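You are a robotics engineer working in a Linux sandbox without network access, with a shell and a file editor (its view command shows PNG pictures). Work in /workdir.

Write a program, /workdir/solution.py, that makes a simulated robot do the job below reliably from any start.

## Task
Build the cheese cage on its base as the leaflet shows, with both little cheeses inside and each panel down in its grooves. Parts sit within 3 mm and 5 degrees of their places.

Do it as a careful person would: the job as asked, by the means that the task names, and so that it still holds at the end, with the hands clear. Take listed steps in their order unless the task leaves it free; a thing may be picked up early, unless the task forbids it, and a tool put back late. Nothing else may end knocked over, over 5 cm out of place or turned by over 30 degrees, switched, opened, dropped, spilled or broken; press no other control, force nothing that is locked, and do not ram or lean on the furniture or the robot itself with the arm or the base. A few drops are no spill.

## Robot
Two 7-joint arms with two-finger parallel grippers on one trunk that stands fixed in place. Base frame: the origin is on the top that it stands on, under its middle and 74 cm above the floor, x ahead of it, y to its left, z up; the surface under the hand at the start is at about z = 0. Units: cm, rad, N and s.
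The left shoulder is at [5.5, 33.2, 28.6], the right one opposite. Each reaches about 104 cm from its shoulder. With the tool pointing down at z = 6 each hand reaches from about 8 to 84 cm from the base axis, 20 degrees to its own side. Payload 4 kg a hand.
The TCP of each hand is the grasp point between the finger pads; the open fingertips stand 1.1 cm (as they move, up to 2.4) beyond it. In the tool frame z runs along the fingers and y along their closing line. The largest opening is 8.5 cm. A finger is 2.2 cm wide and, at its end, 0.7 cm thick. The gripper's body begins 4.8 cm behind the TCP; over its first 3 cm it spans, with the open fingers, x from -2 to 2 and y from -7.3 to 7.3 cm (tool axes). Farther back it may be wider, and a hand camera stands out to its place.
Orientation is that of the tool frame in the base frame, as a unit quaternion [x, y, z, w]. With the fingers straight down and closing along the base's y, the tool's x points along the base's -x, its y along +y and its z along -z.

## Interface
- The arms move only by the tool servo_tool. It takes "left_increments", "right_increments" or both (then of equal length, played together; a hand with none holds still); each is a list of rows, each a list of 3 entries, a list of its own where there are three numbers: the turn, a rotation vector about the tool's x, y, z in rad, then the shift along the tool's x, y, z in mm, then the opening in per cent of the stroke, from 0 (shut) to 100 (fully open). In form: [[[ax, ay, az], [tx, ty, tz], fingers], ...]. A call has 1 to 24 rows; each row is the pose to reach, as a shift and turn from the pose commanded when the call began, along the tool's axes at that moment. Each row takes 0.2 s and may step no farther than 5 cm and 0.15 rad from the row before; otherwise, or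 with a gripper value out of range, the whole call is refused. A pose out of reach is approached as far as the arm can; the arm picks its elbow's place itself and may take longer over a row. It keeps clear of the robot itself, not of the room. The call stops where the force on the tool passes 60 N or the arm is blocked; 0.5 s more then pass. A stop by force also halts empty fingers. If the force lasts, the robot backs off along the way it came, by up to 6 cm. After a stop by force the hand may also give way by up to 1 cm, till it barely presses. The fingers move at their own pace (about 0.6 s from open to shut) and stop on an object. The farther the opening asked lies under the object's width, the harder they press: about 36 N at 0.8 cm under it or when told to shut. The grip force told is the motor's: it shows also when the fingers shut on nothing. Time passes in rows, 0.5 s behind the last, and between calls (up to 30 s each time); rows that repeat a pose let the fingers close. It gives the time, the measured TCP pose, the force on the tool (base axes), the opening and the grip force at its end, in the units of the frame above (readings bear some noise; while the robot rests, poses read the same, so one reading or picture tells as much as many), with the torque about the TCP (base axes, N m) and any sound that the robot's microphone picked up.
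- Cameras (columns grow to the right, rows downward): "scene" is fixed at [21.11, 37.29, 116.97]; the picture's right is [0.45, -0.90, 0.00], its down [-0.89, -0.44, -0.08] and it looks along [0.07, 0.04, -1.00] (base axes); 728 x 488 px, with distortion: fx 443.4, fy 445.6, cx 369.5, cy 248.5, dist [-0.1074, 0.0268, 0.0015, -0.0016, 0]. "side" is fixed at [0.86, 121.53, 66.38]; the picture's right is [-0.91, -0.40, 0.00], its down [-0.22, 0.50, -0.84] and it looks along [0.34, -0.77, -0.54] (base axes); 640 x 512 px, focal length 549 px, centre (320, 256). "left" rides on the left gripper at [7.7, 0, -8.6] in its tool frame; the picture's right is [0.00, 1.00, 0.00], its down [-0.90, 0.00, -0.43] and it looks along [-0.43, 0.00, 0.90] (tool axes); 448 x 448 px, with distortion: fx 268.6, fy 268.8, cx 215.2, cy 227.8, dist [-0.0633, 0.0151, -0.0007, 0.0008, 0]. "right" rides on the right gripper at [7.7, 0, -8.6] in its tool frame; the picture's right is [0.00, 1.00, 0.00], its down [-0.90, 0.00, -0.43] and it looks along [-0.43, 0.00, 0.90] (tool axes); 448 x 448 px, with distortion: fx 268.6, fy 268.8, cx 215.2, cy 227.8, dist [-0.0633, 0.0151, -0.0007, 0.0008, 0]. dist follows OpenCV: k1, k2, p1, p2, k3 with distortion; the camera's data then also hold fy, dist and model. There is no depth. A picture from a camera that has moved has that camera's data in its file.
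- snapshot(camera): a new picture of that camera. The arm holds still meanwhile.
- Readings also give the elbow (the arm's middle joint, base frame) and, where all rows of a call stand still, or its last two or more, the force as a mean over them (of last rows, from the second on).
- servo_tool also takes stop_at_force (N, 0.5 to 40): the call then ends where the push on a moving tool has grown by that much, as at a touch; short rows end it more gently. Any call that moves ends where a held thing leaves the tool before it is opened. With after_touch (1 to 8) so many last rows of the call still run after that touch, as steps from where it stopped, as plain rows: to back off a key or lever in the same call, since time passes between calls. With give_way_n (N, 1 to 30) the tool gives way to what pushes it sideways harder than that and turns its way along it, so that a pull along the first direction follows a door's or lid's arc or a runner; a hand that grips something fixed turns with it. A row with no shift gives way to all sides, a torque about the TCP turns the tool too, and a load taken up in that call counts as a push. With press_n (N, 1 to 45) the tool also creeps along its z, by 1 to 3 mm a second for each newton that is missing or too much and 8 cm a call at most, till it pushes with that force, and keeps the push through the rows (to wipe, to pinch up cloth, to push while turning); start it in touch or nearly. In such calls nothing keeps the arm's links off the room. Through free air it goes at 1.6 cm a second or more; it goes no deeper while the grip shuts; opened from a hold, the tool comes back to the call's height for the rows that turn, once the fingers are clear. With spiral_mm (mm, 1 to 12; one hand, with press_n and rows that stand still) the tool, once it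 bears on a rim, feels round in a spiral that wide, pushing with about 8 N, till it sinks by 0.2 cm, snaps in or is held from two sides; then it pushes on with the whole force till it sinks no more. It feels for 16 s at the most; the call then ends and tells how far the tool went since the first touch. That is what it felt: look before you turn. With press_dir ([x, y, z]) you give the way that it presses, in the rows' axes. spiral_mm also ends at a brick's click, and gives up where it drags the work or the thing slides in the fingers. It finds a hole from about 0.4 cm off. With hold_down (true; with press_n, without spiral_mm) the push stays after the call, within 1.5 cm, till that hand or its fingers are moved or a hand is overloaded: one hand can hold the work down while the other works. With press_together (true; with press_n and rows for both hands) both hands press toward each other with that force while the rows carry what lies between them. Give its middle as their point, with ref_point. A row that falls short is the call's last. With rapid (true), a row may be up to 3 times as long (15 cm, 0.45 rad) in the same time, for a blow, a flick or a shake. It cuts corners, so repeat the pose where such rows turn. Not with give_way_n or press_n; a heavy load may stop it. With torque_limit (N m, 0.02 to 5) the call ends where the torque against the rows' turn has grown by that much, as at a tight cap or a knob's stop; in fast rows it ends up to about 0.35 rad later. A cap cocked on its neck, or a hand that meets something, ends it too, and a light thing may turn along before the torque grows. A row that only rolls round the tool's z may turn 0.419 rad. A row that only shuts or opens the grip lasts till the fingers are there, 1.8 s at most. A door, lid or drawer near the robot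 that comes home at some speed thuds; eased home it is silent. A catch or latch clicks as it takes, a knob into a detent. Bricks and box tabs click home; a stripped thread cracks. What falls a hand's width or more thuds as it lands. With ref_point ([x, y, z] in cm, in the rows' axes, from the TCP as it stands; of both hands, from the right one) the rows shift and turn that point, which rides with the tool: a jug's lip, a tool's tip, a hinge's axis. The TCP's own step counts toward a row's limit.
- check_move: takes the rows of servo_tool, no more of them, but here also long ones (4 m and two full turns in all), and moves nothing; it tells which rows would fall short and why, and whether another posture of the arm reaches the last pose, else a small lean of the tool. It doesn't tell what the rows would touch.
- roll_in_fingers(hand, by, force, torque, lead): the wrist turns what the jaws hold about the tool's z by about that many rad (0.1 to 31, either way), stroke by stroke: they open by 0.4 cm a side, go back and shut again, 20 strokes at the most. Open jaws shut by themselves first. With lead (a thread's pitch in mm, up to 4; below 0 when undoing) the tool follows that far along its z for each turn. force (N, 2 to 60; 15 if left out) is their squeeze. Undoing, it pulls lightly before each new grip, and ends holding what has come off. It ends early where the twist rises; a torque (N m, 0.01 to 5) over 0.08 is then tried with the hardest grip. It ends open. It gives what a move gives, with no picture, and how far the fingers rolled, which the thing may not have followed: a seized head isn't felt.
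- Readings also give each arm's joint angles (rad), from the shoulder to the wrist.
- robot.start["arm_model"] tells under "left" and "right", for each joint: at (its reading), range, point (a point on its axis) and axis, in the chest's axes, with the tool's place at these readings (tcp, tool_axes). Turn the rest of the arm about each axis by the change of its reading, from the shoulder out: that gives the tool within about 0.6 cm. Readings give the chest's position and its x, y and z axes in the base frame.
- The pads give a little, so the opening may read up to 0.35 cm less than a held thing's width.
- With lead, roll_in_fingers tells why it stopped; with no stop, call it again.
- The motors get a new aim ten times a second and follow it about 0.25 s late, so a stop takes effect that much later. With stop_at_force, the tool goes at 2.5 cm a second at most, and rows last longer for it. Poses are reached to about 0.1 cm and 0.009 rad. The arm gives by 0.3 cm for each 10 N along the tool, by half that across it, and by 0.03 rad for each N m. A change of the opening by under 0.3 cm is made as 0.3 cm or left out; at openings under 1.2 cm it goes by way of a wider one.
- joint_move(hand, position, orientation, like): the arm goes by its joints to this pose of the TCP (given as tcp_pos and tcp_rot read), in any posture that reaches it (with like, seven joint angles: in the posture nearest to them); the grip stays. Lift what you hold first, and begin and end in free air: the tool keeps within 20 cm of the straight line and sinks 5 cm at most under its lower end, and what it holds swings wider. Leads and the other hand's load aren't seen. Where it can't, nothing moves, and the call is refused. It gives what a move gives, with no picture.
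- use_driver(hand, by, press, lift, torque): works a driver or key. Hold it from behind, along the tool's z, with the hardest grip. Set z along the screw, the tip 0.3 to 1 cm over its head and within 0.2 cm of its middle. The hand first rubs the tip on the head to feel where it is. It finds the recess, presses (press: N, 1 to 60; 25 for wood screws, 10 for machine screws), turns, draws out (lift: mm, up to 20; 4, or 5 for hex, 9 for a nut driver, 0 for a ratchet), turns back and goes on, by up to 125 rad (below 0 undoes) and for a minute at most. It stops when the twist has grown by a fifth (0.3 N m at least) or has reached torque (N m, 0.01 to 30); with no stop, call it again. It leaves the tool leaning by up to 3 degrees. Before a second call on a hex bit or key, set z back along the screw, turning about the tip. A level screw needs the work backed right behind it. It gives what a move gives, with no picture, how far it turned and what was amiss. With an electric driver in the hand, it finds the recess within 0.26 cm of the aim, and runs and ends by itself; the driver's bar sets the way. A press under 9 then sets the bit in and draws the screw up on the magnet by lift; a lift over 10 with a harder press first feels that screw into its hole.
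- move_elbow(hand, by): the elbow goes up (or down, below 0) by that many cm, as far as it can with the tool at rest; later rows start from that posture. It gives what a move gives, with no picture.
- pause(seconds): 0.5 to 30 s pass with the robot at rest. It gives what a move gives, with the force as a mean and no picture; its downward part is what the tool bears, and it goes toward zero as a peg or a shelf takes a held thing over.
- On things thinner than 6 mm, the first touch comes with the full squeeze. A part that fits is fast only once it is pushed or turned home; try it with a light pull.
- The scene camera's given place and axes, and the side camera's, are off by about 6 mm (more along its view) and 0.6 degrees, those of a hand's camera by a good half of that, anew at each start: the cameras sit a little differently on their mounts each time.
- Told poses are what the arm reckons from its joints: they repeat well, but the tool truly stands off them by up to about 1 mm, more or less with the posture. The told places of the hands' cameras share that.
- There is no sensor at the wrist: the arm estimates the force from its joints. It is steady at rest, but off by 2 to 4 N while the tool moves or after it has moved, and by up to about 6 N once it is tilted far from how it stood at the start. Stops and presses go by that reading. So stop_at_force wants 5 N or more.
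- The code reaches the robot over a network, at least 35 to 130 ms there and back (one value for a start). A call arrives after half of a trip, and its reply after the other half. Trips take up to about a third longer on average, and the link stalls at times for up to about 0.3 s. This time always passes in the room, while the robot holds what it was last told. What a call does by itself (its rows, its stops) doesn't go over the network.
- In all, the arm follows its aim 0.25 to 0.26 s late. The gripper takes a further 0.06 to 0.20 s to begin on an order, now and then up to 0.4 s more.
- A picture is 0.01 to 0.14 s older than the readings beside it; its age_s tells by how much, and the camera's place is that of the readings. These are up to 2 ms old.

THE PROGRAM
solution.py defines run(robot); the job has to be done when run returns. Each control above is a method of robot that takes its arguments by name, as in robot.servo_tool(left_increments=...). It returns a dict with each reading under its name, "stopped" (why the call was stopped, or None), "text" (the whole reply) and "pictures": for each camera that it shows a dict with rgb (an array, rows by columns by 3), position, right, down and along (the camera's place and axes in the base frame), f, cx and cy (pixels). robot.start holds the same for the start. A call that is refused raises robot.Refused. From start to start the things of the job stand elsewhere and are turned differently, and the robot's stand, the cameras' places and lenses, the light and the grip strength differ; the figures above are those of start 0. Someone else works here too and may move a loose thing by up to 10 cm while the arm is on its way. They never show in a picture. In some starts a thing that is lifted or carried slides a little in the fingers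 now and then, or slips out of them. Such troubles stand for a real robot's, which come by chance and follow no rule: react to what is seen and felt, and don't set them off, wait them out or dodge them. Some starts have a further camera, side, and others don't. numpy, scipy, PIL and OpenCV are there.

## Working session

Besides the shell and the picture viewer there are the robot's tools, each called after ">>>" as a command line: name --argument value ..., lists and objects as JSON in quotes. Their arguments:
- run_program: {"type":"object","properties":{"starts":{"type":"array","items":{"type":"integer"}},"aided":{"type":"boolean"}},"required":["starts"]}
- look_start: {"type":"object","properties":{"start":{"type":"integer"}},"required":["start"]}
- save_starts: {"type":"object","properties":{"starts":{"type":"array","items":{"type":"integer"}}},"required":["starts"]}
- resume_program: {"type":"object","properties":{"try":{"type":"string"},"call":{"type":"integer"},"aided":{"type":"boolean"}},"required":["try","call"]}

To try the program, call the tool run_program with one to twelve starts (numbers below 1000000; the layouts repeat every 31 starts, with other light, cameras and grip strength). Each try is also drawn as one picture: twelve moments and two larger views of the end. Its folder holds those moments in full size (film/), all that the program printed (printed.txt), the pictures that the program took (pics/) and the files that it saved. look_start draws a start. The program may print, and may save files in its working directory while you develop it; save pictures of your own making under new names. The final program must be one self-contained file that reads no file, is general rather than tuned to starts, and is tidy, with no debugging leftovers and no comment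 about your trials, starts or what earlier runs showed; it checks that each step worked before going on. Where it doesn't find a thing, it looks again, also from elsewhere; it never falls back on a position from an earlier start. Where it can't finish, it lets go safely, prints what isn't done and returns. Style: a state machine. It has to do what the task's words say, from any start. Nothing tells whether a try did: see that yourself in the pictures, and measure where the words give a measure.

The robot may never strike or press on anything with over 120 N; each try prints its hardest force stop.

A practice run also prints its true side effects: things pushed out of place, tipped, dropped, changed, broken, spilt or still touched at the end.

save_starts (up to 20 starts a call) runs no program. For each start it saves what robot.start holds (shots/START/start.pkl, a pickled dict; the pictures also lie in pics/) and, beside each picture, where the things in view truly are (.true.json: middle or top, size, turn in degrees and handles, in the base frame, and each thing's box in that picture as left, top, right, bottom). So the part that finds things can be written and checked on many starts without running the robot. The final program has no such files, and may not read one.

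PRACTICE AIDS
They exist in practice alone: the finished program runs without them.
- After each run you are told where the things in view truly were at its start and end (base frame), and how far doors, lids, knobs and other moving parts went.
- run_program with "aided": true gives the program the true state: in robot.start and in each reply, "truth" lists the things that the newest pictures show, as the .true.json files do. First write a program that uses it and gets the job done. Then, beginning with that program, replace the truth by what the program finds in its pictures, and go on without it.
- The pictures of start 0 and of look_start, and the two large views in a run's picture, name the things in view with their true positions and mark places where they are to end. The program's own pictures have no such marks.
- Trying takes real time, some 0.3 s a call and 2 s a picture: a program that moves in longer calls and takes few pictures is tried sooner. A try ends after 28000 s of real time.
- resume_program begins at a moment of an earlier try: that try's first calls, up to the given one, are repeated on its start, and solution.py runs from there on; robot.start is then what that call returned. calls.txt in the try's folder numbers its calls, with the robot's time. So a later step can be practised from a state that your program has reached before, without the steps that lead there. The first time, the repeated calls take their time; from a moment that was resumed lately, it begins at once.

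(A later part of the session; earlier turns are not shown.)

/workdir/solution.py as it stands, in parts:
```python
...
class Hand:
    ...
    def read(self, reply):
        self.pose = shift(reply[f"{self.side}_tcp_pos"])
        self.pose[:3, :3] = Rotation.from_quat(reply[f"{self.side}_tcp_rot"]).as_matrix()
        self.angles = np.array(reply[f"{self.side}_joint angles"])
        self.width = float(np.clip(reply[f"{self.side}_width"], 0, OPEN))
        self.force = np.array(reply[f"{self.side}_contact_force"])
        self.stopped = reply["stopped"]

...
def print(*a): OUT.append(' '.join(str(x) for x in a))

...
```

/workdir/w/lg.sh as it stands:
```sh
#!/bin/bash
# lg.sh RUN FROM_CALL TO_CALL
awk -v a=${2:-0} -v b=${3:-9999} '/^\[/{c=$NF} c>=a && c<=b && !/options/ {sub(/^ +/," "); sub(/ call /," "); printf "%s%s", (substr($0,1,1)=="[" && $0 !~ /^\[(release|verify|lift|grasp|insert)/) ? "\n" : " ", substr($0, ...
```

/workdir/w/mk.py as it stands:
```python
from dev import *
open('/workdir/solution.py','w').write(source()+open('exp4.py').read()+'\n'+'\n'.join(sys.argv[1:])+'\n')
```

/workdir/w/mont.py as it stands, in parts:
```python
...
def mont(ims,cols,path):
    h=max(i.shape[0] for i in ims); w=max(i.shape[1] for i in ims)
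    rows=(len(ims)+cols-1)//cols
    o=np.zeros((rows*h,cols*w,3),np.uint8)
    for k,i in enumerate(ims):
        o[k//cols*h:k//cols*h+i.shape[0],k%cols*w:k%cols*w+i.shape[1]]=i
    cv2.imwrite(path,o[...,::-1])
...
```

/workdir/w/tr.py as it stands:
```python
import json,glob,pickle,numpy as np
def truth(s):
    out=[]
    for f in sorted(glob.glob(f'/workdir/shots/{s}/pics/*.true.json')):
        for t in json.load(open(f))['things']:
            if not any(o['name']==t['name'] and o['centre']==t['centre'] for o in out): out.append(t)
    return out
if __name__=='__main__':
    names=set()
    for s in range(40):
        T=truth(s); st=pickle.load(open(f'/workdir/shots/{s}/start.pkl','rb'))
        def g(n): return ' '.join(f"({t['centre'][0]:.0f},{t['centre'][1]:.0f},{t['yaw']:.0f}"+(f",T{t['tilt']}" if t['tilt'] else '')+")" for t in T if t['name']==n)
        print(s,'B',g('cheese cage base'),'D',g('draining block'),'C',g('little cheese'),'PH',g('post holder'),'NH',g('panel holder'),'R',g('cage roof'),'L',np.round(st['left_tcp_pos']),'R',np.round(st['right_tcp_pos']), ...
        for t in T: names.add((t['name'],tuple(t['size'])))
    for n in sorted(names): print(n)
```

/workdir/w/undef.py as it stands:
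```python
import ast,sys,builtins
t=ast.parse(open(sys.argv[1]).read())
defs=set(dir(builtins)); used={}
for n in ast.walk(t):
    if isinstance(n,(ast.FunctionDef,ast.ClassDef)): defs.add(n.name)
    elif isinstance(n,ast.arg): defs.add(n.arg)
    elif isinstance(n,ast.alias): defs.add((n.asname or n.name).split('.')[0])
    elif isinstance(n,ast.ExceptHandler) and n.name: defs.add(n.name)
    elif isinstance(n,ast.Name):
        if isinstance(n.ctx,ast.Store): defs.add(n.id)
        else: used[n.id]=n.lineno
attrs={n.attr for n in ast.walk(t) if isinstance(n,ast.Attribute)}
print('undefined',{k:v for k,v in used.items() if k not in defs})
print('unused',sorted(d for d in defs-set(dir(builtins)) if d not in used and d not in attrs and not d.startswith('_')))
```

```bash
cd /workdir/w; cat src/60_hand.py; cat t12.py t13.py; tail -3 ../solution.py
```

```text
# ----------------------------------------------------------------------------- moving


class Trouble(Exception):
    """A step did not go as planned."""


def listed(vector):
    return [float(value) for value in vector]


class Hand:
    """One arm with its gripper and camera."""

    def __init__(self, robot, side, room):
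        self.robot, self.side, self.room = robot, side, room
        self.chain = Chain(robot.start["arm_model"][side], robot.start["chest position"])
        self.read(robot.start)
        self.aim, self.opening = self.pose, self.width
        self.lens = robot.start["pictures"][side]
        self.mount = Mount(inverse(self.pose) @ told_pose(self.lens))

    @property
    def load(self):
        return next((thing for thing in self.room.things if thing.carrier is self), None)

    def read(self, reply):
        self.pose = shift(reply[f"{self.side}_tcp_pos"])
        self.pose[:3, :3] = Rotation.from_quat(reply[f"{self.side}_tcp_rot"]).as_matrix()
        self.angles = np.array(reply[f"{self.side}_joint angles"])
        self.width = float(np.clip(reply[f"{self.side}_width"], 0, OPEN))
        self.force = np.array(reply[f"{self.side}_contact_force"])
        self.stopped = reply["stopped"]

    def gripper(self, pose):
        return Thing("gripper", hand_shape(round(self.width, 1)), pose)

    def look(self):
        picture = self.robot.snapshot(camera=self.side)["pictures"][self.side]
        robot = np.vstack([self.room.robot_balls(self), self.chain.column])
        return View(picture, self.pose, self.mount, [self.gripper(self.pose), Balls(robot)])

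    def balls(self):
        """Balls that cover the arm and the gripper as they stand."""
        *links, tool = self.chain.balls(self.angles)
        return np.vstack(links + [carry_balls(tool, hand_balls(self.width))])

    def follow(self, poses, **options):
        """Moves the tool through the poses, one row each. Tells whether it got to the end."""
        fingers = 100 * self.opening / OPEN
        for first in range(0, len(poses), 24):
            batch = poses[first:first + 24]
            steps = [unscrew(inverse(self.aim) @ pose) for pose in batch]
            rows = [[listed(step[3:]), listed(10 * step[:3]), fingers] for step in steps]
            self.read(self.robot.servo_tool(**{f"{self.side}_increments": rows}, **options))
            off = unscrew(inverse(self.pose) @ batch[-1])
            if self.stopped or length(off[:3]) > 0.8 or length(off[3:]) > 0.06:
                self.aim = self.pose
                return False
            self.aim = batch[-1]
        return True

    def line(self, goal, step=3.0):
        """Poses along the straight way to the goal."""
        motion = unscrew(inverse(self.aim) @ goal)
        count = max(1, math.ceil(length(motion[:3]) / step), math.ceil(length(motion[3:]) / 0.1))
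        return [self.aim @ screw(motion * (k + 1) / count) for k in range(count)]

    def slide(self, goal, step=3.0, **options):
        return self.follow(self.line(goal, step), **options)

    def set_fingers(self, opening):
        self.opening = opening
        self.follow([self.aim, self.aim])

    def swing(self, angles, halvings=3):
        """Goes to a posture by the joints; in shorter legs if the robot refuses."""
        goal = self.chain.forward(angles)[2]
        try:
            self.read(self.robot.joint_move(
                hand=self.side, position=listed(goal[:3, 3]),
                orientation=listed(Rotation.from_matrix(goal[:3, :3]).as_quat()), like=listed(angles)))
        except self.robot.Refused as refusal:
            if not halvings:
                raise Trouble(f"the {self.side} arm can't get there: {refusal}") from None
            self.swing((self.angles + angles) / 2, halvings - 1)
            self.swing(angles, halvings - 1)
        self.aim = self.pose if self.stopped else goal
        if self.stopped:
            raise Trouble(f"the {self.side} arm {self.stopped}")

    def travel(self, angles):
        """Goes to a posture along a way that is clear."""
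        postures, _ = self.room.route(self, angles)
        if not postures:
            raise Trouble(f"the {self.side} arm has no clear way")
        for posture in postures:
            self.swing(posture)


class Room:
    """All that is known to stand about, and the planning of moves that keep clear of it."""

    def __init__(self, robot):
        self.robot, self.things, self.scene_mount = robot, [], Mount(told_pose(robot.start["pictures"]["scene"]))
        self.hands = [Hand(robot, side, self) for side in ("left", "right")]
        self.clutter = Relief(np.zeros(FIELD.shape[:2]))
        self.unseen = Relief(np.full(FIELD.shape[:2], TALLEST))

    def overview(self):
        picture = self.robot.snapshot(camera="scene")["pictures"]["scene"]
        robot = np.vstack([MAST] + [np.vstack([hand.chain.column, hand.balls()]) for hand in self.hands])
        return View(picture, np.eye(4), self.scene_mount, [Balls(robot)])

    def note_clutter(self, chart):
        """Takes from the chart what stands on the table besides the known things, and where the table ends."""
        feet = [np.zeros(2)] + [hand.chain.shoulder[:2] for hand in self.hands]
        known = covered(self.things, 2.5) | (np.min([length(FIELD - foot) for foot in feet], axis=0) < 9)
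        self.clutter = Relief(chart.heights(chart.table & ~known))
        self.unseen = Relief(TALLEST * ~(chart.table | known))

    def gaps(self, balls, ignore=()):
        """Each ball's distance from the table and from the things that no hand holds."""
        gaps = np.minimum(balls[..., 2] - balls[..., 3], 5.0)
        for thing in self.things:
            if thing.carrier in self.hands or thing in ignore:
                continue
            near = length(balls[..., :3] - thing.middle) - balls[..., 3] < thing.shape.radius + 3
            near &= balls[..., 2] - balls[..., 3] < move(thing.pose, thing.shape.corners)[:, 2].max() + 3
            if near.any():
                gaps[near] = np.minimum(gaps[near], thing.distance(balls[near][:, :3]) - balls[near][:, 3])
        return gaps

    def robot_balls(self, hand, aside=False):
        """The mast and the other arm; only its column if that arm may be moved aside."""
        other = self.other(hand)
        return np.vstack([MAST, other.chain.column] + ([] if aside else [other.balls()]))

    def other(self, hand):
        return self.hands[hand is self.hands[0]]

    def arm_gaps(self, hand, angles, tool_balls, aside=False):
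        """The least gaps that postures leave: to the robot (and, for the links, to the things),
        to the clutter, and to what lies beyond the table."""
        upper, fore, wrist, tool = hand.chain.balls(angles)
        tool_balls = carry_balls(tool, tool_balls)
        links = np.concatenate([upper, fore, wrist], -2)
        far_end, all_balls = np.concatenate([wrist, tool_balls], -2), np.concatenate([links, tool_balls], -2)
        known = np.min([self.gaps(links).min(-1), ball_gap(far_end, hand.chain.column), ball_gap(tool_balls, upper),
                        ball_gap(all_balls, self.robot_balls(hand, aside))], axis=0)
        return np.stack([known, self.clutter.gaps(all_balls).min(-1), self.unseen.gaps(all_balls).min(-1)], -1)

    def crowding(self, poses, balls, ignore=()):
        """The cost of the tool's nearness to things, for each of the poses; inf where it would touch."""
        gaps = self.gaps(carry_balls(poses, balls), ignore)
        cost = (np.maximum(np.minimum(0.6 + 0.6 * balls[:, 3], 2.5) - gaps, 0) ** 2).sum(-1)
        return np.where((gaps > 0.25 * balls[:, 3] - 0.12).all(-1), 0.3 * cost, np.inf)

    def postures(self, hand, runs, width=OPEN, aside=False):
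        """The best postures for runs of poses that are gone through in one go, and their costs."""
        angles = np.swapaxes(hand.chain.solve(runs), 1, 2)
        cost = hand.chain.strain(angles).max(-1)
        cost[np.abs(np.diff(angles, axis=2)).max((2, 3), initial=0) > 1.2] = np.inf
        balls = hand_balls(width)
        balls = balls[balls[:, 3] > 1]
        order = np.argsort(cost, axis=1)
        rows = np.arange(len(runs))
        best, best_cost = order[:, 0].copy(), np.full(len(runs), np.inf)
        for twist in order.T:
            todo = rows[cost[rows, twist] < best_cost]
            for part in np.array_split(todo, 1 + len(todo) // 200) if len(todo) else ():
                gaps = self.arm_gaps(hand, angles[part, twist[part]], balls, aside).min(1)
                nearness = np.maximum((3.5, 2.5, 0) - gaps, 0) ** (2, 2, 1) @ (0.4, 0.25, 0.08)
                total = np.where(gaps[:, 0] > 1, cost[part, twist[part]] + nearness, np.inf)
                better = total < best_cost[part]
                best[part[better]], best_cost[part[better]] = twist[part[better]], total[better]
        return angles[rows, best], best_cost

    def tool_balls(self, hand):
        balls, load = hand_balls(hand.width), hand.load
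        return balls if load is None else np.vstack([balls, carry_balls(load.local, load_balls(load.shape))])

    def route(self, hand, goal):
        """Postures between which the joints can move straight, raised only as far as is needed, and their cost."""
        start, balls = hand.angles, self.tool_balls(hand)

        def gaps(angles):
            least = self.arm_gaps(hand, angles, balls)
            least[:, 0] = np.minimum(least[:, 0], self.gaps(carry_balls(hand.chain.forward(angles)[2], balls)).min(-1))
            return least

        def raised(share, lift):
            angles = start + share * (goal - start)
            return angles + lift * (tucked(angles[0], angles[6]) - angles)

        def between(a, b):
            return np.linspace(a, b, 3 + int(np.abs(b - a).max() / 0.06))

        ends = gaps(np.array([start, goal]))
        ways = [[]] + [[raised(share, lift) for share in shares] for lift in (0.12, 0.25, 0.4, 0.6, 0.8, 1)
                       for shares in ((0.5,), (0.2,), (0.8,), (0,), (1,), (0.15, 0.85), (0, 1))]
        best, best_cost = [], np.inf
        for way in ways:
            stops = [start] + way + [goal]
            path = np.vstack([between(a, b) for a, b in zip(stops, stops[1:])])
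            from_ends = np.abs(path[:, None] - [start, goal]).max(-1)
            wanted, left = np.minimum(2.2, (ends - 0.3 + 3 * from_ends[..., None]).min(1)), gaps(path)
            cost = np.maximum(wanted - left, 0).max(0) @ (2, 1, 0.3)
            if (left[:, 0] >= np.minimum(wanted[:, 0], 0.7)).all() and cost < best_cost - 0.1:
                best, best_cost = stops, cost
                if cost < 0.1:
                    break
        return [leg for a, b in zip(best, best[1:]) for leg in self.legs(hand, a, b)], best_cost

    def legs(self, hand, start, goal):
        """Halves a joint move until the tool stays near the straight line and hardly sinks."""
        places = hand.chain.forward(np.linspace(start, goal, 11))[2][:, :3, 3]
        stray = length(places - np.linspace(places[0], places[-1], 11)).max()
        if stray < 12 and places[:, 2].min() > min(places[0, 2], places[-1, 2]) - 3:
            return [goal]
        middle = (start + goal) / 2
        return self.legs(hand, start, middle) + self.legs(hand, middle, goal)

    def viewpoint(self, hand, subjects, poses, costs=0.0):
        """The posture, for one of the poses, that shows the subjects well and is easy to get to; or None."""
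        angles, cost = self.postures(hand, poses[:, None], hand.width)
        angles, eyes = angles[:, 0], (poses @ hand.mount.local)[:, :3, 3]
        cost = cost + costs + self.crowding(poses, self.tool_balls(hand) + (0, 0, 0, 1.2))
        cost += 0.25 * np.abs(angles - hand.angles).max(-1)
        cost += 1.2 * np.maximum(-self.clutter.gaps(rod_balls(eyes, subjects[-1].middle, 3, 16)[:, :13]).min(-1), 0)
        points = np.vstack([move(thing.pose, thing.shape.points) for thing in subjects])
        points = points[points[:, 2] > 0.2]
        points = points[::1 + len(points) // 150]
        resting = [thing for thing in self.things if thing.carrier not in self.hands]
        best, best_cost = None, np.inf
        for k in np.argsort(cost)[:80]:
            if cost[k] >= best_cost:
                break
            blockers = [hand.gripper(poses[k]), Balls(self.robot_balls(hand))]
            if hand.load:
                blockers.append(Thing("load", hand.load.shape, poses[k] @ hand.load.local))
            sight = Sight(hand.lens, poses[k], hand.mount, blockers)
            in_front = np.all([thing.hit(sight.eye, points, -0.02) > 0.9995 for thing in subjects], axis=0)
            total = cost[k] + 8 * (1 - sight.shows(points[in_front], resting, border=12).mean())
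            if total < best_cost:
                total += self.route(hand, angles[k])[1]
            if total < best_cost:
                best, best_cost = angles[k], total
        log("  viewpoint", best_cost)
        return best


def tucked(azimuth, roll):
    """The posture with the upper arm upright and the tool held high, pointing down."""
    return np.array([azimuth, 0, 0, 1.45, 0, math.pi - 1.45, roll])


def facing(hand, target, yaws, pitches, distances):
    """Tool poses from which the hand's camera looks at the target, for all of the choices given."""
    yaw, pitch, distance = (grid.ravel() for grid in np.meshgrid(yaws, pitches, distances))
    camera = hand.mount.local
    aimed = camera[:3, 3] + np.outer(distance, unit(camera[:3, 2] - 0.16 * camera[:3, 1]))
    return shift(target) @ turn(Z, yaw) @ POINT_DOWN @ turn(Y, pitch) @ shift(-aimed)

from dev import *
from show import draw
C=module(); d=shots(sys.argv[1]); ims=[]
for n in sys.argv[2].split(','):
    v,T=replay(C,d,int(n)); 
    if len(sys.argv)>3:
        nxt=next(s for s in d['shots'] if s['n']>=int(sys.argv[3])); v2,T=replay(C,d,nxt['n']); v.mount=v2.mount
    tr=[C.Trace(v,t,T).measure(3) for t in T]
    im=draw(v,tr,scale=1.5); cv2.putText(im,str(v.shot['n']),(5,25),0,.8,(255,255,0),2); ims.append(im)
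mont(ims,2,'a.png')
from dev import *
C=module(); d=shots(sys.argv[1]); ims=[]
for n in sys.argv[2].split(','):
    v,T=replay(C,d,int(n))
    im=cv2.resize(v.lens['rgb'],None,fx=1.5,fy=1.5,interpolation=cv2.INTER_CUBIC); im=(255*(im/255.)**0.6).astype(np.uint8)
    cv2.putText(im,str(v.shot['n']),(5,25),0,.8,(255,255,0),2); ims.append(im)
mont(ims,2,'a.png')
def print(*a): OUT.append(' '.join(str(x) for x in a))

DROPS={151:{4:(.1,0),6:(.5,.1),8:(.9,.05)},152:{4:(.7,.1),6:(.05,.05),8:(1,0),10:(.4,0)},153:{4:(.2,.1),6:(.6,0),8:(.8,.15),10:(1,.1)},154:{8:(.05,0),10:(.5,0)},155:{8:(.9,.05)},157:{10:(1,0),11:(.4,.1)},159:{1:(.9,.05),3:(.5,.3),5:(.95,.4),15:(.6,.05)},160:{2:(.3,.6),4:(1,.1),6:(.1,.2),8:(.95,.1),16:(1,.05)}}
```

```bash
cd /workdir/w; cp -r src src_v3
cat > mkfinal.py <<'EOF'
"""final build: no logging, no spy"""
import ast, glob, re
src=''.join(open(f).read() for f in sorted(glob.glob('/workdir/w/src/[0-8]*.py')) if '15_log' not in f)
lines=src.split('\n'); drop=set()
def is_log(n): return isinstance(n,ast.Expr) and isinstance(n.value,ast.Call) and getattr(n.value.func,'id','')=='log'
for n in ast.walk(ast.parse(src)):
    if is_log(n): drop|=set(range(n.lineno-1,n.end_lineno))
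out='\n'.join(l for k,l in enumerate(lines) if k not in drop)
out=re.sub(r'\n+# -{20,}',lambda m:'\n\n\n'+m.group(0).lstrip('\n'),out)
out=out.rstrip('\n')+'\n'
ast.parse(out)
open('/workdir/solution.py','w').write(out)
print(len(out.split('\n')),'lines;', sum(len(l)>120 for l in out.split('\n')),'long')
EOF
python3 mkfinal.py; python3 undef.py ../solution.py; grep -n "log(" ../solution.py; grep -n "where(" ../solution.py | grep -v np.where
```

```text
1979 lines; 1 long
undefined {}
unused ['BLOCK_TOP', 'CHEESE_RADIUS', 'CHEESE_TOP', 'POST_HALF', 'yaw_of']
449:# Colours as log(red / green) and log(blue / green), less those of the table top, with their spreads.
513:        self.image, self.hue = np.float16(image), np.float16(np.log(soft[..., [0, 2]] / soft[..., [1]]))
```

```bash
cd /workdir/w; ./lg.sh 027_start151 0 400 | cut -c1-260 | head -120
```

```text
[survey]  0  seat right 0.98  seat left 0.99  find roof 0.86+0.82 [62.17 58.56  2.65] 166 t0  find draining block 0.79+0.82 [38.21 54.11  0.9 ] 104 t0  find base 0.83+0.96 0.66+0.44 [25.86 30.72  1.29] 161 t0  find post holder 0.79+0.75 0.79+0.85 [18.56 56.07 
[choose]  36  plan left draining block [38.21 54.11  0.9 ] 104 t0 cost 1.28 lean 0.45 aside 0.00
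[gauge] draining block 36  viewpoint 0.19  gauged (0.99 247) [0.14 0.02 0.  ]
[choose] draining block 38  plan left draining block [38.21 54.11  0.9 ] 104 t0 cost 0.58 lean 0.45 aside 0.00
[approach] draining block 38  sight (0.93 249)  at [38.11 54.13  0.9 ] 104 t0 off 0.11 [grasp] draining block 41  far (0.79 332) (0.78 332)  sight (0.79 332)  at [38.1  54.11  0.9 ] 104 t0 off 0.04  shut 5.80 [-1.2  0.2  1.4] None [lift] draining block 46  lif
[carry] draining block 49
[align] draining block 51  held 5.80 0.89 [-0.1   0.08  0.   -0.  ] slid 0.03  base (0.78 175) [-0.05  0.04 -0.  ]
[engage] draining block 53 [insert] draining block 54  down [-0.01 -0.02 -0.04] [ 0.5 -0.6 -1.7] True 5.80 [release] draining block 55
[gauge] draining block 58  viewpoint 0.05  gauged (0.90 571) [ 0.02 -0.01  0.  ]  seated draining block (0.95 248)
[choose] draining block 60  plan left cheese [11.88 -9.04  1.05] -0 t0 cost 0.78 lean 0.30 aside 0.00
[inspect] cheese 60  viewpoint 1.28  viewpoint 1.25  lies 0.77 [12.03 -9.02  1.01] 0 t0
[choose] cheese 65  plan left cheese [12.03 -9.02  1.01] 0 t0 cost 0.24 lean 0.30 aside 0.00
[approach] cheese 65  sight (0.78 74)  at [12.01 -9.06  1.01] 0 t0 off 0.04 [grasp] cheese 68  sight (0.86 105)  at [12.01 -9.    1.01] -0 t0 off 0.07  shut 4.53 [ 0.6 -0.4  0. ] None [lift] cheese 73  lifted 4.53 [-0.4  0.1 -0.9] None  held 4.53 0.88 [-0.08  
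[carry] cheese 76
[align] cheese 78  held 4.53 0.89 [-0.08  0.05  0.01 -0.  ] slid 0.01  base (0.83 516) [ 0.01  0.02 -0.  ]
[engage] cheese 80 [insert] cheese 81  down [-0.02  0.01 -0.07] [0.7 0.  2.7] True 4.53 [release] cheese 82
[gauge] cheese 85  viewpoint 0.04  gauged (0.91 613) [-0.04  0.02  0.  ]  seated cheese (0.85 62)
[choose] cheese 87  plan right cheese [ 33.1  -16.98   1.05] 0 t0 cost 2.29 lean 0.15 aside 0.00
[gauge] cheese 89  viewpoint 0.58  gauged (0.95 416) [ 0.05  0.15 -0.01]
[choose] cheese 94  plan right cheese [ 33.1  -16.98   1.05] 0 t0 cost 1.66 lean 0.15 aside 0.00
[inspect] cheese 95  viewpoint 1.49  viewpoint 2.83  lies 0.82 [ 33.18 -16.66   1.89] -120 t0
[choose] cheese 102  plan right cheese [ 33.18 -16.66   1.89] -120 t0 cost 0.96 lean 0.15 aside 0.00
[approach] cheese 103  sight (0.88 75)  at [ 33.12 -16.68   1.89] -120 t0 off 0.06 [grasp] cheese 107  sight (0.86 111)  at [ 33.23 -16.76   1.89] -120 t0 off 0.15  shut 4.47 [-0.1  0.8  0.7] None [lift] cheese 112  lifted 4.47 [-0.2 -0.2 -0.1] None  held 4.47
[carry] cheese 115
[align] cheese 117  held 4.47 0.81 [ 0.11 -0.03  0.03  0.  ] slid 0.02  base (0.81 594) [ 0.1  -0.04 -0.  ]
[engage] cheese 119 [insert] cheese 122  down [0.01 0.01 0.02] [-0.6  0.4  1.4] True 4.47 [release] cheese 123
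[gauge] cheese 126  viewpoint 0.08  gauged (0.83 621) [-0.05 -0.03  0.  ]  seated cheese (0.83 61)
[choose] cheese 128  plan right post [22.06 47.78  6.54] -67 t0 cost 1.26 lean 0.75 aside 0.00
[approach] post 129  sight (0.91 368)  best (0.86 162) (0.84 161) (0.77 102) (0.71 102)  part (0.86 162)  at [21.99 47.54  6.54] -67 t0 off 0.26 [grasp] post 132  sight (0.85 381)  best (0.85 220) (0.85 220) (0.73 124) (0.73 124)  part (0.85 220)  at [21.98 47
[choose] post 140  plan left post [15.01 64.23  6.54] -67 t0 cost 1.24 lean 0.15 aside 0.00
[gauge] post 145  viewpoint 0.22  gauged (0.96 464) [-0.01 -0.16  0.01]
[choose] post 147  plan left post [19.64 53.15  6.54] -67 t0 cost 0.58 lean 0.30 aside 0.00
[approach] post 147  sight (0.92 357)  best (0.96 67) (0.87 67) (0.63 92) (0.54 92)  part (0.96 67)  at [19.69 53.24  6.54] -67 t0 off 0.10 [grasp] post 150  sight (0.84 342)  best (0.98 80) (0.89 82) (0.66 110) (0.59 112)  part (0.98 80)  at [19.71 53.26  6.5
[carry] post 162  !! 165 joint_move the held thing left the tool (injected) carry: the left arm the held thing left the tool (injected)
[recover] post 165 DROPPED post
[survey] post 168  ?? 170 grooved post [32.1, 58.2, 1.3] -175.0 90 err [10.03 10.54 -5.24]   still roof 0.81 0.12  still base 0.91 0.12  still post holder 0.86 0.13  still panel holder 0.87 0.08  hunt [1.38 1.38 1.37] [31.86 58.31  1.15]
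[choose] post 200
[inspect] post 200  viewpoint 1.52  viewpoint 1.58  near hunt [0.84 0.84 0.84 0.84]  best (0.91 388) (0.91 388) (0.77 499) (0.76 499) (0.87 275) (0.87 275)  lies 0.91 [32.02 58.27  1.16] -175 t90
[choose] post 205  plan left post [32.02 58.27  1.16] -175 t90 cost 3.82 lean 0.75 aside 0.90
[gauge] post 206  viewpoint 0.46  gauged (0.94 531) [-0.08  0.03 -0.  ]  seated draining block (0.91 172)  seated cheese (0.94 55)  seated cheese (0.87 57)
[choose] post 208  plan left post [32.02 58.27  1.16] -175 t90 cost 3.90 lean 0.75 aside 0.90
[approach] post 209  sight (0.92 167)  at [32.06 58.23  1.16] -175 t90 off 0.08 [grasp] post 212  sight (0.92 230)  at [32.07 58.23  1.16] -175 t90 off 0.03  shut 2.60 [-0.1  0.2  2. ] None [lift] post 218  lifted 2.60 [-0.4  1.4 -0.6] None  held 2.60 0.87 [ 0
[carry] post 221
[align] post 223  held 2.60 0.90 [ 0.01  0.02  0.   -0.  ] slid 0.12  base (0.86 328) [-0.   -0.02 -0.  ]
[engage] post 225 [insert] post 230  down [-0.13  0.01 -0.01] [ 0.7 -1.   0.7] True 2.60 [release] post 231
[gauge] post 234  viewpoint 0.04  gauged (0.93 645) [0.01 0.04 0.  ]  seated post (0.93 155)
[choose] post 236  plan left post [22.07 47.66  6.54] -157 t0 cost 0.51 lean 0.30 aside 0.00
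[approach] post 237  sight (0.86 556)  best (0.95 123) (0.88 123) (0.84 86) (0.75 86)  part (0.95 123)  at [22.06 47.7   6.54] -67 t0 off 2.62
[choose] post 240  plan left post [15.03 64.3   6.54] -67 t0 cost 0.53 lean 0.15 aside 0.00
[approach] post 241  sight (0.92 319)  best (0.87 80) (0.75 82) (0.58 109) (0.51 110)  part (0.87 80)  at [15.09 64.29  6.54] -67 t0 off 0.07 [grasp] post 244  sight (0.92 347)  best (0.90 133) (0.84 135) (0.56 200) (0.53 202)  part (0.90 133)  at [15.05 64.34
[carry] post 255  !! 258 joint_move the held thing left the tool (injected) carry: the left arm the held thing left the tool (injected)
[recover] post 258 DROPPED post
[survey] post 261  ?? 264 grooved post [32.6, 44.8, 5.9] -175.0 0 err [10.51 -2.94 -0.64]   still roof 0.84 0.02  still base 0.89 0.12  still post holder 0.89 0.01  still panel holder 0.87 0.06  hunt [0.75 0.74 0.74] [32.23 44.91  5.86]
[choose] post 294
[inspect] post 294  viewpoint 1.49  viewpoint 1.60  near hunt [0.35 0.34 0.34 0.34]  best (0.53 281) (0.52 253) (0.50 278) (0.49 282) (0.49 298) (0.49 276)  lies 0.53 [32.56 45.06  5.79] -177 t3
[choose] post 299  plan left post [32.56 45.06  5.79] -177 t3 cost -0.28 lean 0.15 aside 0.00
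[gauge] post 300  viewpoint 0.86  gauged (0.91 590) [-0.06  0.   -0.  ]  seated draining block (0.90 181)  seated cheese (0.87 59)  seated cheese (0.90 50)  seated post (0.86 116)
[choose] post 303  plan left post [32.56 45.06  5.79] -177 t3 cost -0.31 lean 0.15 aside 0.00
[approach] post 304  sight (0.84 85)  at [32.55 44.56  5.79] -175 t3 off 0.55 [grasp] post 307  far (0.68 145) (0.68 145)  sight (0.68 145)  at [32.55 44.64  5.79] -175 t3 off 0.10  shut 2.60 [1.4 0.2 1.4] None [lift] post 313  lifted 2.60 [ 0.3 -0.2  1.2] Non
[carry] post 316
[align] post 318  held 2.60 0.84 [0.07 0.01 0.06 0.  ] slid 0.03  base (0.88 473) [ 0.05 -0.01  0.  ]
[engage] post 320 [insert] post 321  down [-0.02 -0.04 -0.02] [ 0.9 -0.3  1.7] True 2.60 [release] post 322
[gauge] post 325  viewpoint 0.53  gauged (0.94 745) [-0.01 -0.01 -0.  ]  seated post (0.93 138)
[choose] post 327  plan left post [17.39 58.81  6.54] -67 t0 cost 0.46 lean 0.00 aside 0.00
[approach] post 328  sight (0.94 436)  best (0.90 95) (0.77 95) (0.74 75) (0.61 75)  part (0.90 95)  at [17.42 58.75  6.54] -67 t0 off 0.07 [grasp] post 331  sight (0.91 540)  best (0.90 186) (0.84 186) (0.78 131) (0.70 131)  part (0.90 186)  at [17.45 58.77  
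[carry] post 343  !! 346 joint_move the held thing left the tool (injected) carry: the left arm the held thing left the tool (injected)
[recover] post 346 DROPPED post
[survey] post 349  ?? 352 grooved post [43.9, 36.1, 1.3] 168.0 90 err [12.86 12.95 -5.44]   still roof 0.83 0.10  still base 0.89 0.07  still post holder 0.92 0.07  still panel holder 0.89 0.03  hunt [1.88 1.88 1.87] [44.1  36.13  1.22]
[choose] post 382
[inspect] post 382  viewpoint 1.56  viewpoint 2.09  near hunt [0.99 0.99 0.98 0.98]  best (0.88 317) (0.86 335) (0.86 335) (0.87 316) (0.75 333) (0.75 325)  lies 0.88 [43.92 36.16  1.38] -50 t90
[choose] post 387  plan left post [22.08 47.69  6.54] -67 t0 cost 0.90 lean 0.30 aside 0.00
[gauge] post 387  viewpoint 1.14  gauged (0.90 627) [ 0.05 -0.    0.  ]  seated draining block (0.86 183)  seated cheese (0.92 50)  seated cheese (0.83 59)  seated post (0.98 53)  seated post (0.91 116)
[choose] post 389  plan right post [22.08 47.69  6.54] -67 t0 cost 2.08 lean 0.75 aside 0.00
[gauge] post 390  viewpoint 2.03  gauged (0.89 670) [ 0.11  0.13 -0.  ]
[choose] post 394  plan right post [22.08 47.69  6.54] -67 t0 cost 1.41 lean 0.75 aside 0.00
[approach] post 394  sight (0.94 229)  best (0.87 87) (0.74 87) (0.71 71) (0.57 70)  part (0.87 87)  at [22.   47.58  6.54] -67 t0 off 0.15 [grasp] post 397  sight (0.95 194)  best (0.98 64) (0.78 64) (0.77 64) (0.55 64)  part (0.98 64)  at [22.01 47.63  6.54]
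```

>>> run_program --starts '[200,201,202]'

```text
start 200: the program ran to its end; ended at 735 s after 413 calls; force stops 0; side effects: none; picture: runs/028_start200/film.png
truly, at the start (base frame, cm): cheese cage base middle [45.3, 2.0, 1.6], turned -100.0 degrees; grooved post middle [9.0, -16.8, 6.6], turned 1.0 degrees; grooved post middle [15.0, -16.7, 6.6], turned 1.0 degrees; grooved post middle [21.0, -16.7, 6.6], turned 1.0 degrees; grooved post middle [27.0, -16.6, 6.6], turned 1.0 degrees; draining block middle [21.0, -5.3, 0.9], turned -20.0 degrees; little cheese middle [82.4, -23.9, 1.1], turned -97.0 degrees; little cheese middle [66.0, 10.6, 1.1], turned 95.0 degrees; long gauze panel middle [71.8, -5.7, 5.6], turned 89.0 degrees; long gauze panel middle [67.4, -5.6, 5.6], turned 89.0 degrees; short gauze panel middle [63.0, -5.5, 5.6], turned 89.0 degrees; short gauze panel middle [58.6, -5.4, 5.6], turned 89.0 degrees; cage roof middle [19.3, 13.2, 2.7], turned 20.0 degrees; leaflet middle [53.9, 27.0, 13.3], turned 0.0 degrees; panel holder middle [65.2, -5.5, 1.1], turned 89.0 degrees; post holder middle [18.0, -16.7, 1.2], turned 1.0 degrees
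truly, at the end (base frame, cm): cheese cage base middle [45.3, 2.0, 1.6], turned -100.0 degrees; grooved post middle [51.9, 8.4, 6.8], turned 170.0 degrees; grooved post middle [49.5, -6.3, 6.8], turned 81.0 degrees; grooved post middle [41.2, 10.3, 6.8], turned -100.0 degrees; grooved post middle [38.7, -4.4, 6.8], turned -10.0 degrees; draining block middle [45.3, 2.0, 3.5], turned 80.0 degrees; little cheese middle [45.7, 4.9, 4.9], turned -33.0 degrees; little cheese middle [44.8, -0.8, 4.9], turned 85.0 degrees; long gauze panel middle [39.9, 2.9, 7.6], turned 80.0 degrees; long gauze panel middle [50.7, 1.1, 7.6], turned 80.0 degrees; short gauze panel middle [44.0, -5.4, 7.6], turned 170.0 degrees; short gauze panel middle [46.5, 9.3, 7.6], turned 170.0 degrees; cage roof middle [45.2, 1.9, 14.2], turned -100.0 degrees; leaflet middle [15.0, 58.1, 13.3], turned 180.0 degrees
The cheese cage is built.

start 201: the program ran to its end; ended at 1266 s after 635 calls; force stops 0; side effects: none; picture: runs/028_start201/film.png
truly, at the start (base frame, cm): cheese cage base middle [37.8, 32.2, 1.6], turned -12.0 degrees; grooved post middle [22.4, 67.3, 6.6], turned -97.0 degrees; grooved post middle [21.7, 61.3, 6.6], turned -97.0 degrees; grooved post middle [21.0, 55.3, 6.6], turned -97.0 degrees; grooved post middle [20.3, 49.4, 6.6], turned -97.0 degrees; draining block middle [32.3, 64.7, 0.9], turned -74.0 degrees; little cheese middle [12.1, 8.8, 1.1], turned 86.0 degrees; little cheese middle [41.5, -21.2, 1.1], turned 25.0 degrees; long gauze panel middle [29.3, 3.1, 5.6], turned -12.0 degrees; long gauze panel middle [30.2, 7.4, 5.6], turned -12.0 degrees; short gauze panel middle [31.1, 11.7, 5.6], turned -12.0 degrees; short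 gauze panel middle [32.0, 16.0, 5.6], turned -12.0 degrees; cage roof middle [55.5, 57.2, 2.7], turned 158.0 degrees; panel holder middle [30.7, 9.6, 1.1], turned -12.0 degrees; post holder middle [21.4, 58.3, 1.2], turned -97.0 degrees; small beech board middle [24.0, -9.0, 0.4], turned -90.0 degrees
truly, at the end (base frame, cm): cheese cage base middle [37.8, 32.2, 1.6], turned -12.0 degrees; grooved post middle [22.4, 67.2, 6.6], turned -97.0 degrees; grooved post middle [21.7, 61.3, 6.6], turned -97.0 degrees; grooved post middle [44.0, 25.3, 6.8], turned 78.0 degrees; grooved post middle [14.2, 50.2, 3.0], turned -98.0 degrees; draining block middle [37.7, 32.2, 3.5], turned -12.0 degrees; little cheese middle [34.9, 32.8, 4.9], turned 120.0 degrees; little cheese middle [40.5, 31.7, 4.9], turned 28.0 degrees; long gauze panel middle [29.3, 3.1, 5.6], turned -12.0 degrees; long gauze panel middle [30.2, 7.4, 5.6], turned -12.0 degrees; short gauze panel middle [31.1, 11.7, 5.6], turned -12.0 degrees; short gauze panel middle [32.0, 16.0, 5.6], turned -12.0 degrees; cage roof middle [55.5, 57.2, 2.7], turned 158.0 degrees
lift: the post has left the fingers
inspect: the post is not where it was
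inspect: the post is not where it was
inspect: the post is not where it was
inspect: the post is not where it was
inspect: the post is not where it was
inspect: the post is not where it was
Not in place: post, post, post, long panel, long panel, short panel, short panel, roof.

start 202: the program ran to its end; ended at 811 s after 438 calls; force stops 0; side effects: none; picture: runs/028_start202/film.png
truly, at the start (base frame, cm): cheese cage base middle [41.6, 46.2, 1.6], turned 94.0 degrees; grooved post middle [15.1, 70.6, 6.6], turned -78.0 degrees; grooved post middle [16.4, 64.7, 6.6], turned -78.0 degrees; grooved post middle [17.6, 58.8, 6.6], turned -78.0 degrees; grooved post middle [18.8, 53.0, 6.6], turned -78.0 degrees; draining block middle [31.0, 76.3, 0.9], turned 135.0 degrees; little cheese middle [17.8, 35.4, 1.1], turned 107.0 degrees; little cheese middle [16.6, 17.5, 1.1], turned -130.0 degrees; long gauze panel middle [38.2, 14.4, 5.6], turned 8.0 degrees; long gauze panel middle [37.5, 18.7, 5.6], turned 8.0 degrees; short gauze panel middle [36.9, 23.1, 5.6], turned 8.0 degrees; short gauze panel middle [36.3, 27.4, 5.6], turned 8.0 degrees; cage roof middle [51.6, 75.9, 2.7], turned 97.0 degrees; panel holder middle [37.2, 20.9, 1.1], turned 8.0 degrees; post holder middle [17.0, 61.8, 1.2], turned -78.0 degrees; small beech board middle [24.0, 1.0, 0.4], turned -90.0 degrees
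truly, at the end (base frame, cm): cheese cage base middle [41.6, 46.2, 1.6], turned 94.0 degrees; grooved post middle [46.5, 54.1, 6.8], turned -175.0 degrees; grooved post middle [36.7, 38.3, 6.8], turned 4.0 degrees; grooved post middle [35.6, 53.3, 6.8], turned -86.0 degrees; grooved post middle [47.6, 39.1, 6.8], turned 95.0 degrees; draining block middle [41.7, 46.2, 3.5], turned 94.0 degrees; little cheese middle [41.4, 49.3, 4.9], turned -173.0 degrees; little cheese middle [41.9, 43.6, 4.9], turned -152.0 degrees; long gauze panel middle [36.1, 45.9, 7.6], turned 94.0 degrees; long gauze panel middle [47.1, 46.6, 7.6], turned 94.0 degrees; short gauze panel middle [42.2, 38.7, 7.6], turned 4.0 degrees; short gauze panel middle [41.1, 53.6, 7.6], turned -176.0 degrees; cage roof middle [51.6, 75.9, 2.7], turned 97.0 degrees
gauge: a panel does not seem to sit in its place
choose: there is no way to put a short panel in place
choose: there is no way to put a short panel in place
choose: there is no way to put a short panel in place
choose: there is no way to put a short panel in place
choose: there is no way to put a short panel in place
choose: there is no way to put a short panel in place
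choose: there is no way to put a short panel in place
Not in place: short panel, roof.
```

View /workdir/runs/028_start201/film.png

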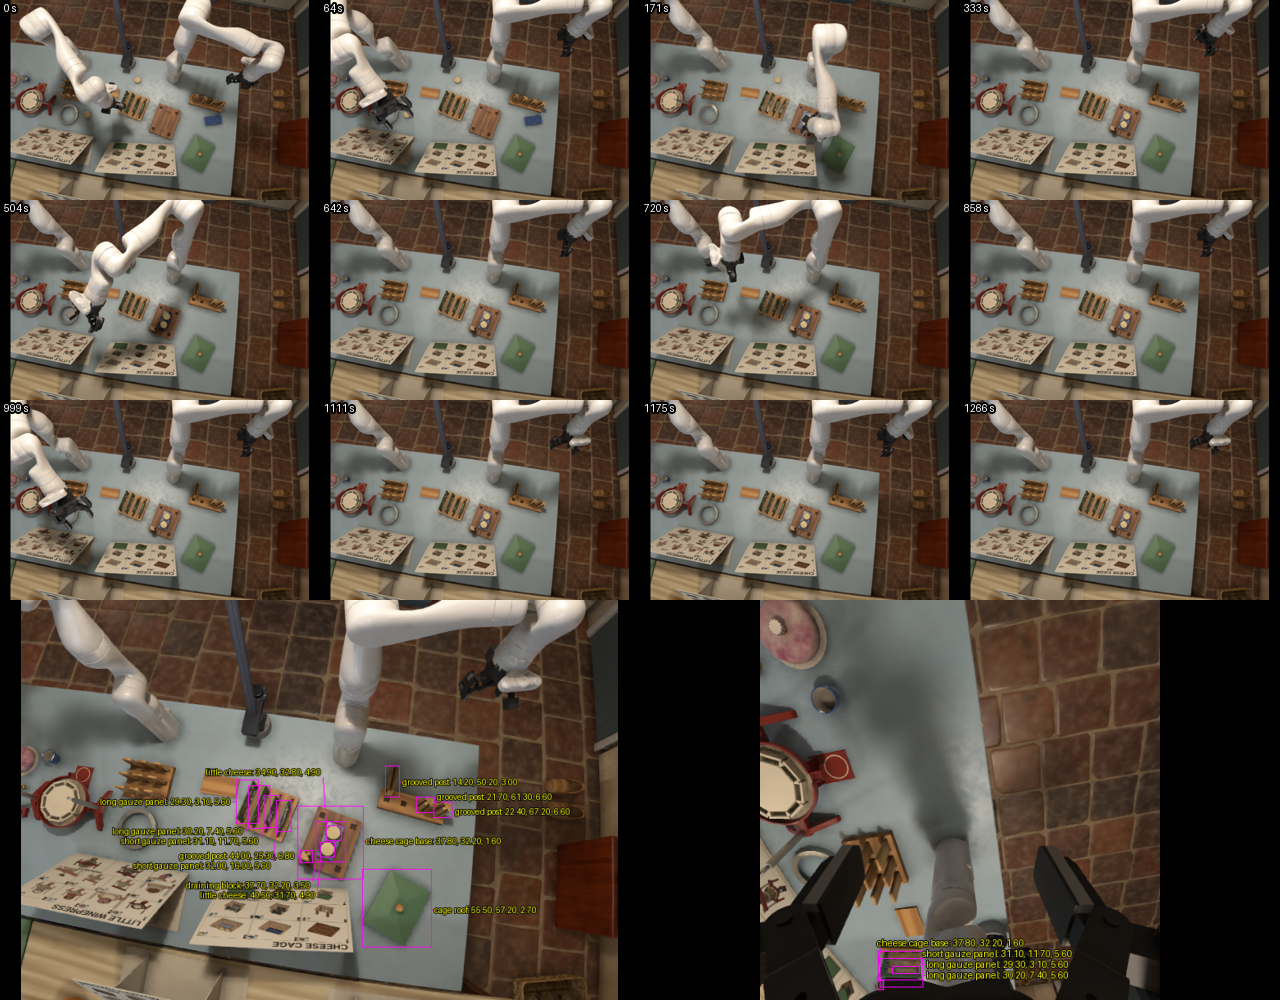

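```bash
cd /workdir/runs/028_start201; ls; ls pics | grep png | wc -l; sed -n 1,5p calls.txt; grep -n "left the tool" calls.txt | head; ls pics | grep png | tr '\n' ' ' | cut -c1-1500
```

```text
calls.txt
film
film.png
pics
printed.txt
solution.py
239
1 1.5 s servo_tool
2 2.9 s servo_tool
3 5.6 s joint_move
4 9.8 s joint_move
5 13.7 s joint_move
000_left.png 000_right.png 000_scene.png 000_side.png 008_scene.png 011_left.png 013_left.png 016_left.png 018_left.png 021_left.png 023_left.png 024_scene.png 030_right.png 032_right.png 035_right.png 037_right.png 040_right.png 042_right.png 043_scene.png 050_left.png 056_left.png 061_left.png 065_left.png 071_left.png 080_left.png 086_left.png 088_left.png 093_left.png 097_left.png 102_left.png 109_left.png 121_left.png 127_left.png 130_left.png 137_left.png 145_left.png 150_left.png 154_left.png 166_left.png 171_left.png 176_left.png 180_left.png 184_left.png 193_left.png 198_left.png 206_left.png 210_left.png 217_scene.png 219_left.png 221_left.png 223_left.png 225_left.png 227_left.png 229_left.png 230_scene.png 234_right.png 236_right.png 238_right.png 240_right.png 243_right.png 245_right.png 246_scene.png 252_scene.png 254_left.png 256_left.png 258_left.png 260_left.png 262_left.png 264_left.png 265_scene.png 269_right.png 271_right.png 273_right.png 275_right.png 277_right.png 280_right.png 281_scene.png 287_left.png 290_left.png 298_scene.png 300_left.png 302_left.png 304_left.png 306_left.png 308_left.png 310_left.png 311_scene.png 315_right.png 317_right.png 319_right.png 321_right.png 323_right.png 325_right.png 326_scene.png 329_scene.png 331_left.png 333_left.png 335_left.png 337_left.png 339_left.png 341_left.png 342_scene.png 346_right.png 348_right.png 350_right.png 352_right.png 354_right.png 356_right.png 357_scene.png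 363_left.png 367_left.png 374_scene.
```

```bash
cd /workdir/w; cat mont.py; python3 -c "
from dev import *
ims=[]
for n in ['206_left','210_left','287_left','290_left','363_left','367_left']:
    im=cv2.imread('/workdir/runs/028_start201/pics/%s.png'%n)[:,:,::-1].copy(); im=(255*(im/255.)**0.7).astype(np.uint8); cv2.putText(im,n,(5,25),0,.8,(255,255,0),2); ims.append(im)
mont(ims,3,'a.png')
"; sed -n 200,216p ../runs/028_start201/calls.txt
```

```text
import sys,cv2,numpy as np,pickle
def load(s): return pickle.load(open(f'/workdir/shots/{s}/start.pkl','rb'))
def mont(ims,cols,path):
    h=max(i.shape[0] for i in ims); w=max(i.shape[1] for i in ims)
    rows=(len(ims)+cols-1)//cols
    o=np.zeros((rows*h,cols*w,3),np.uint8)
    for k,i in enumerate(ims):
        o[k//cols*h:k//cols*h+i.shape[0],k%cols*w:k%cols*w+i.shape[1]]=i
    cv2.imwrite(path,o[...,::-1])
if __name__=='__main__':
    for n,rng in enumerate([range(0,6),range(6,12),range(12,18),range(18,24),range(24,30)]):
        ims=[]
        for s in rng:
            im=load(s)['pictures']['scene']['rgb'].copy()
            cv2.putText(im,str(s),(5,25),0,0.9,(255,255,0),2)
            ims.append(im)
        mont(ims,2,f'/workdir/w/m{n}.png')
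200 355.6 s joint_move
201 357.6 s joint_move
202 357.7 s snapshot
203 360.2 s joint_move
204 360.3 s snapshot
205 362.8 s joint_move
206 362.9 s snapshot
207 365.4 s joint_move
208 365.4 s snapshot
209 368.9 s joint_move
210 368.9 s snapshot
211 371.6 s joint_move
212 371.7 s snapshot
213 371.8 s snapshot
214 374.9 s joint_move
215 378.7 s joint_move
216 389.7 s joint_move
```

View /workdir/w/a.png

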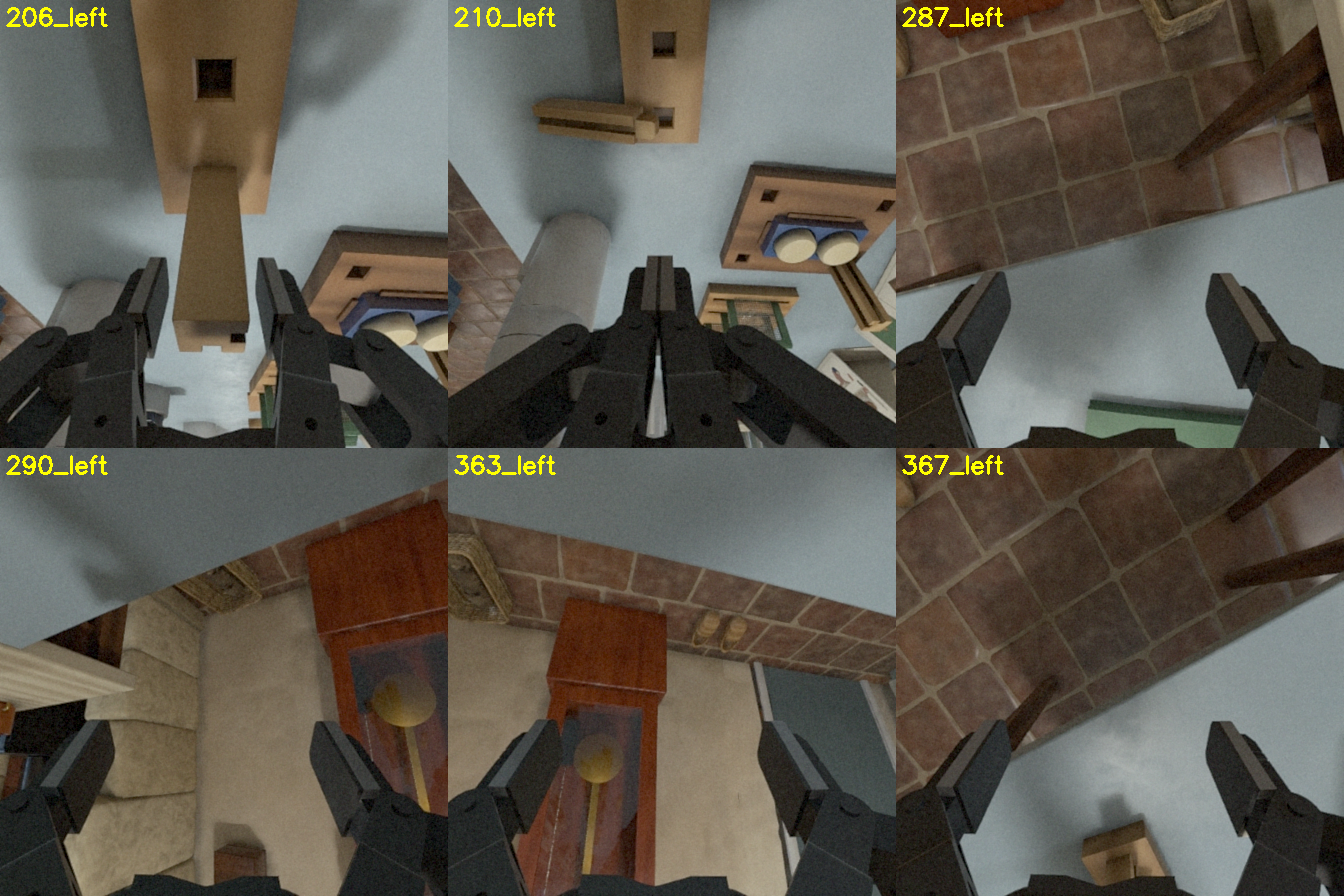

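```bash
cd /workdir/w; python3 mk.py
```

```text
(no output)
```

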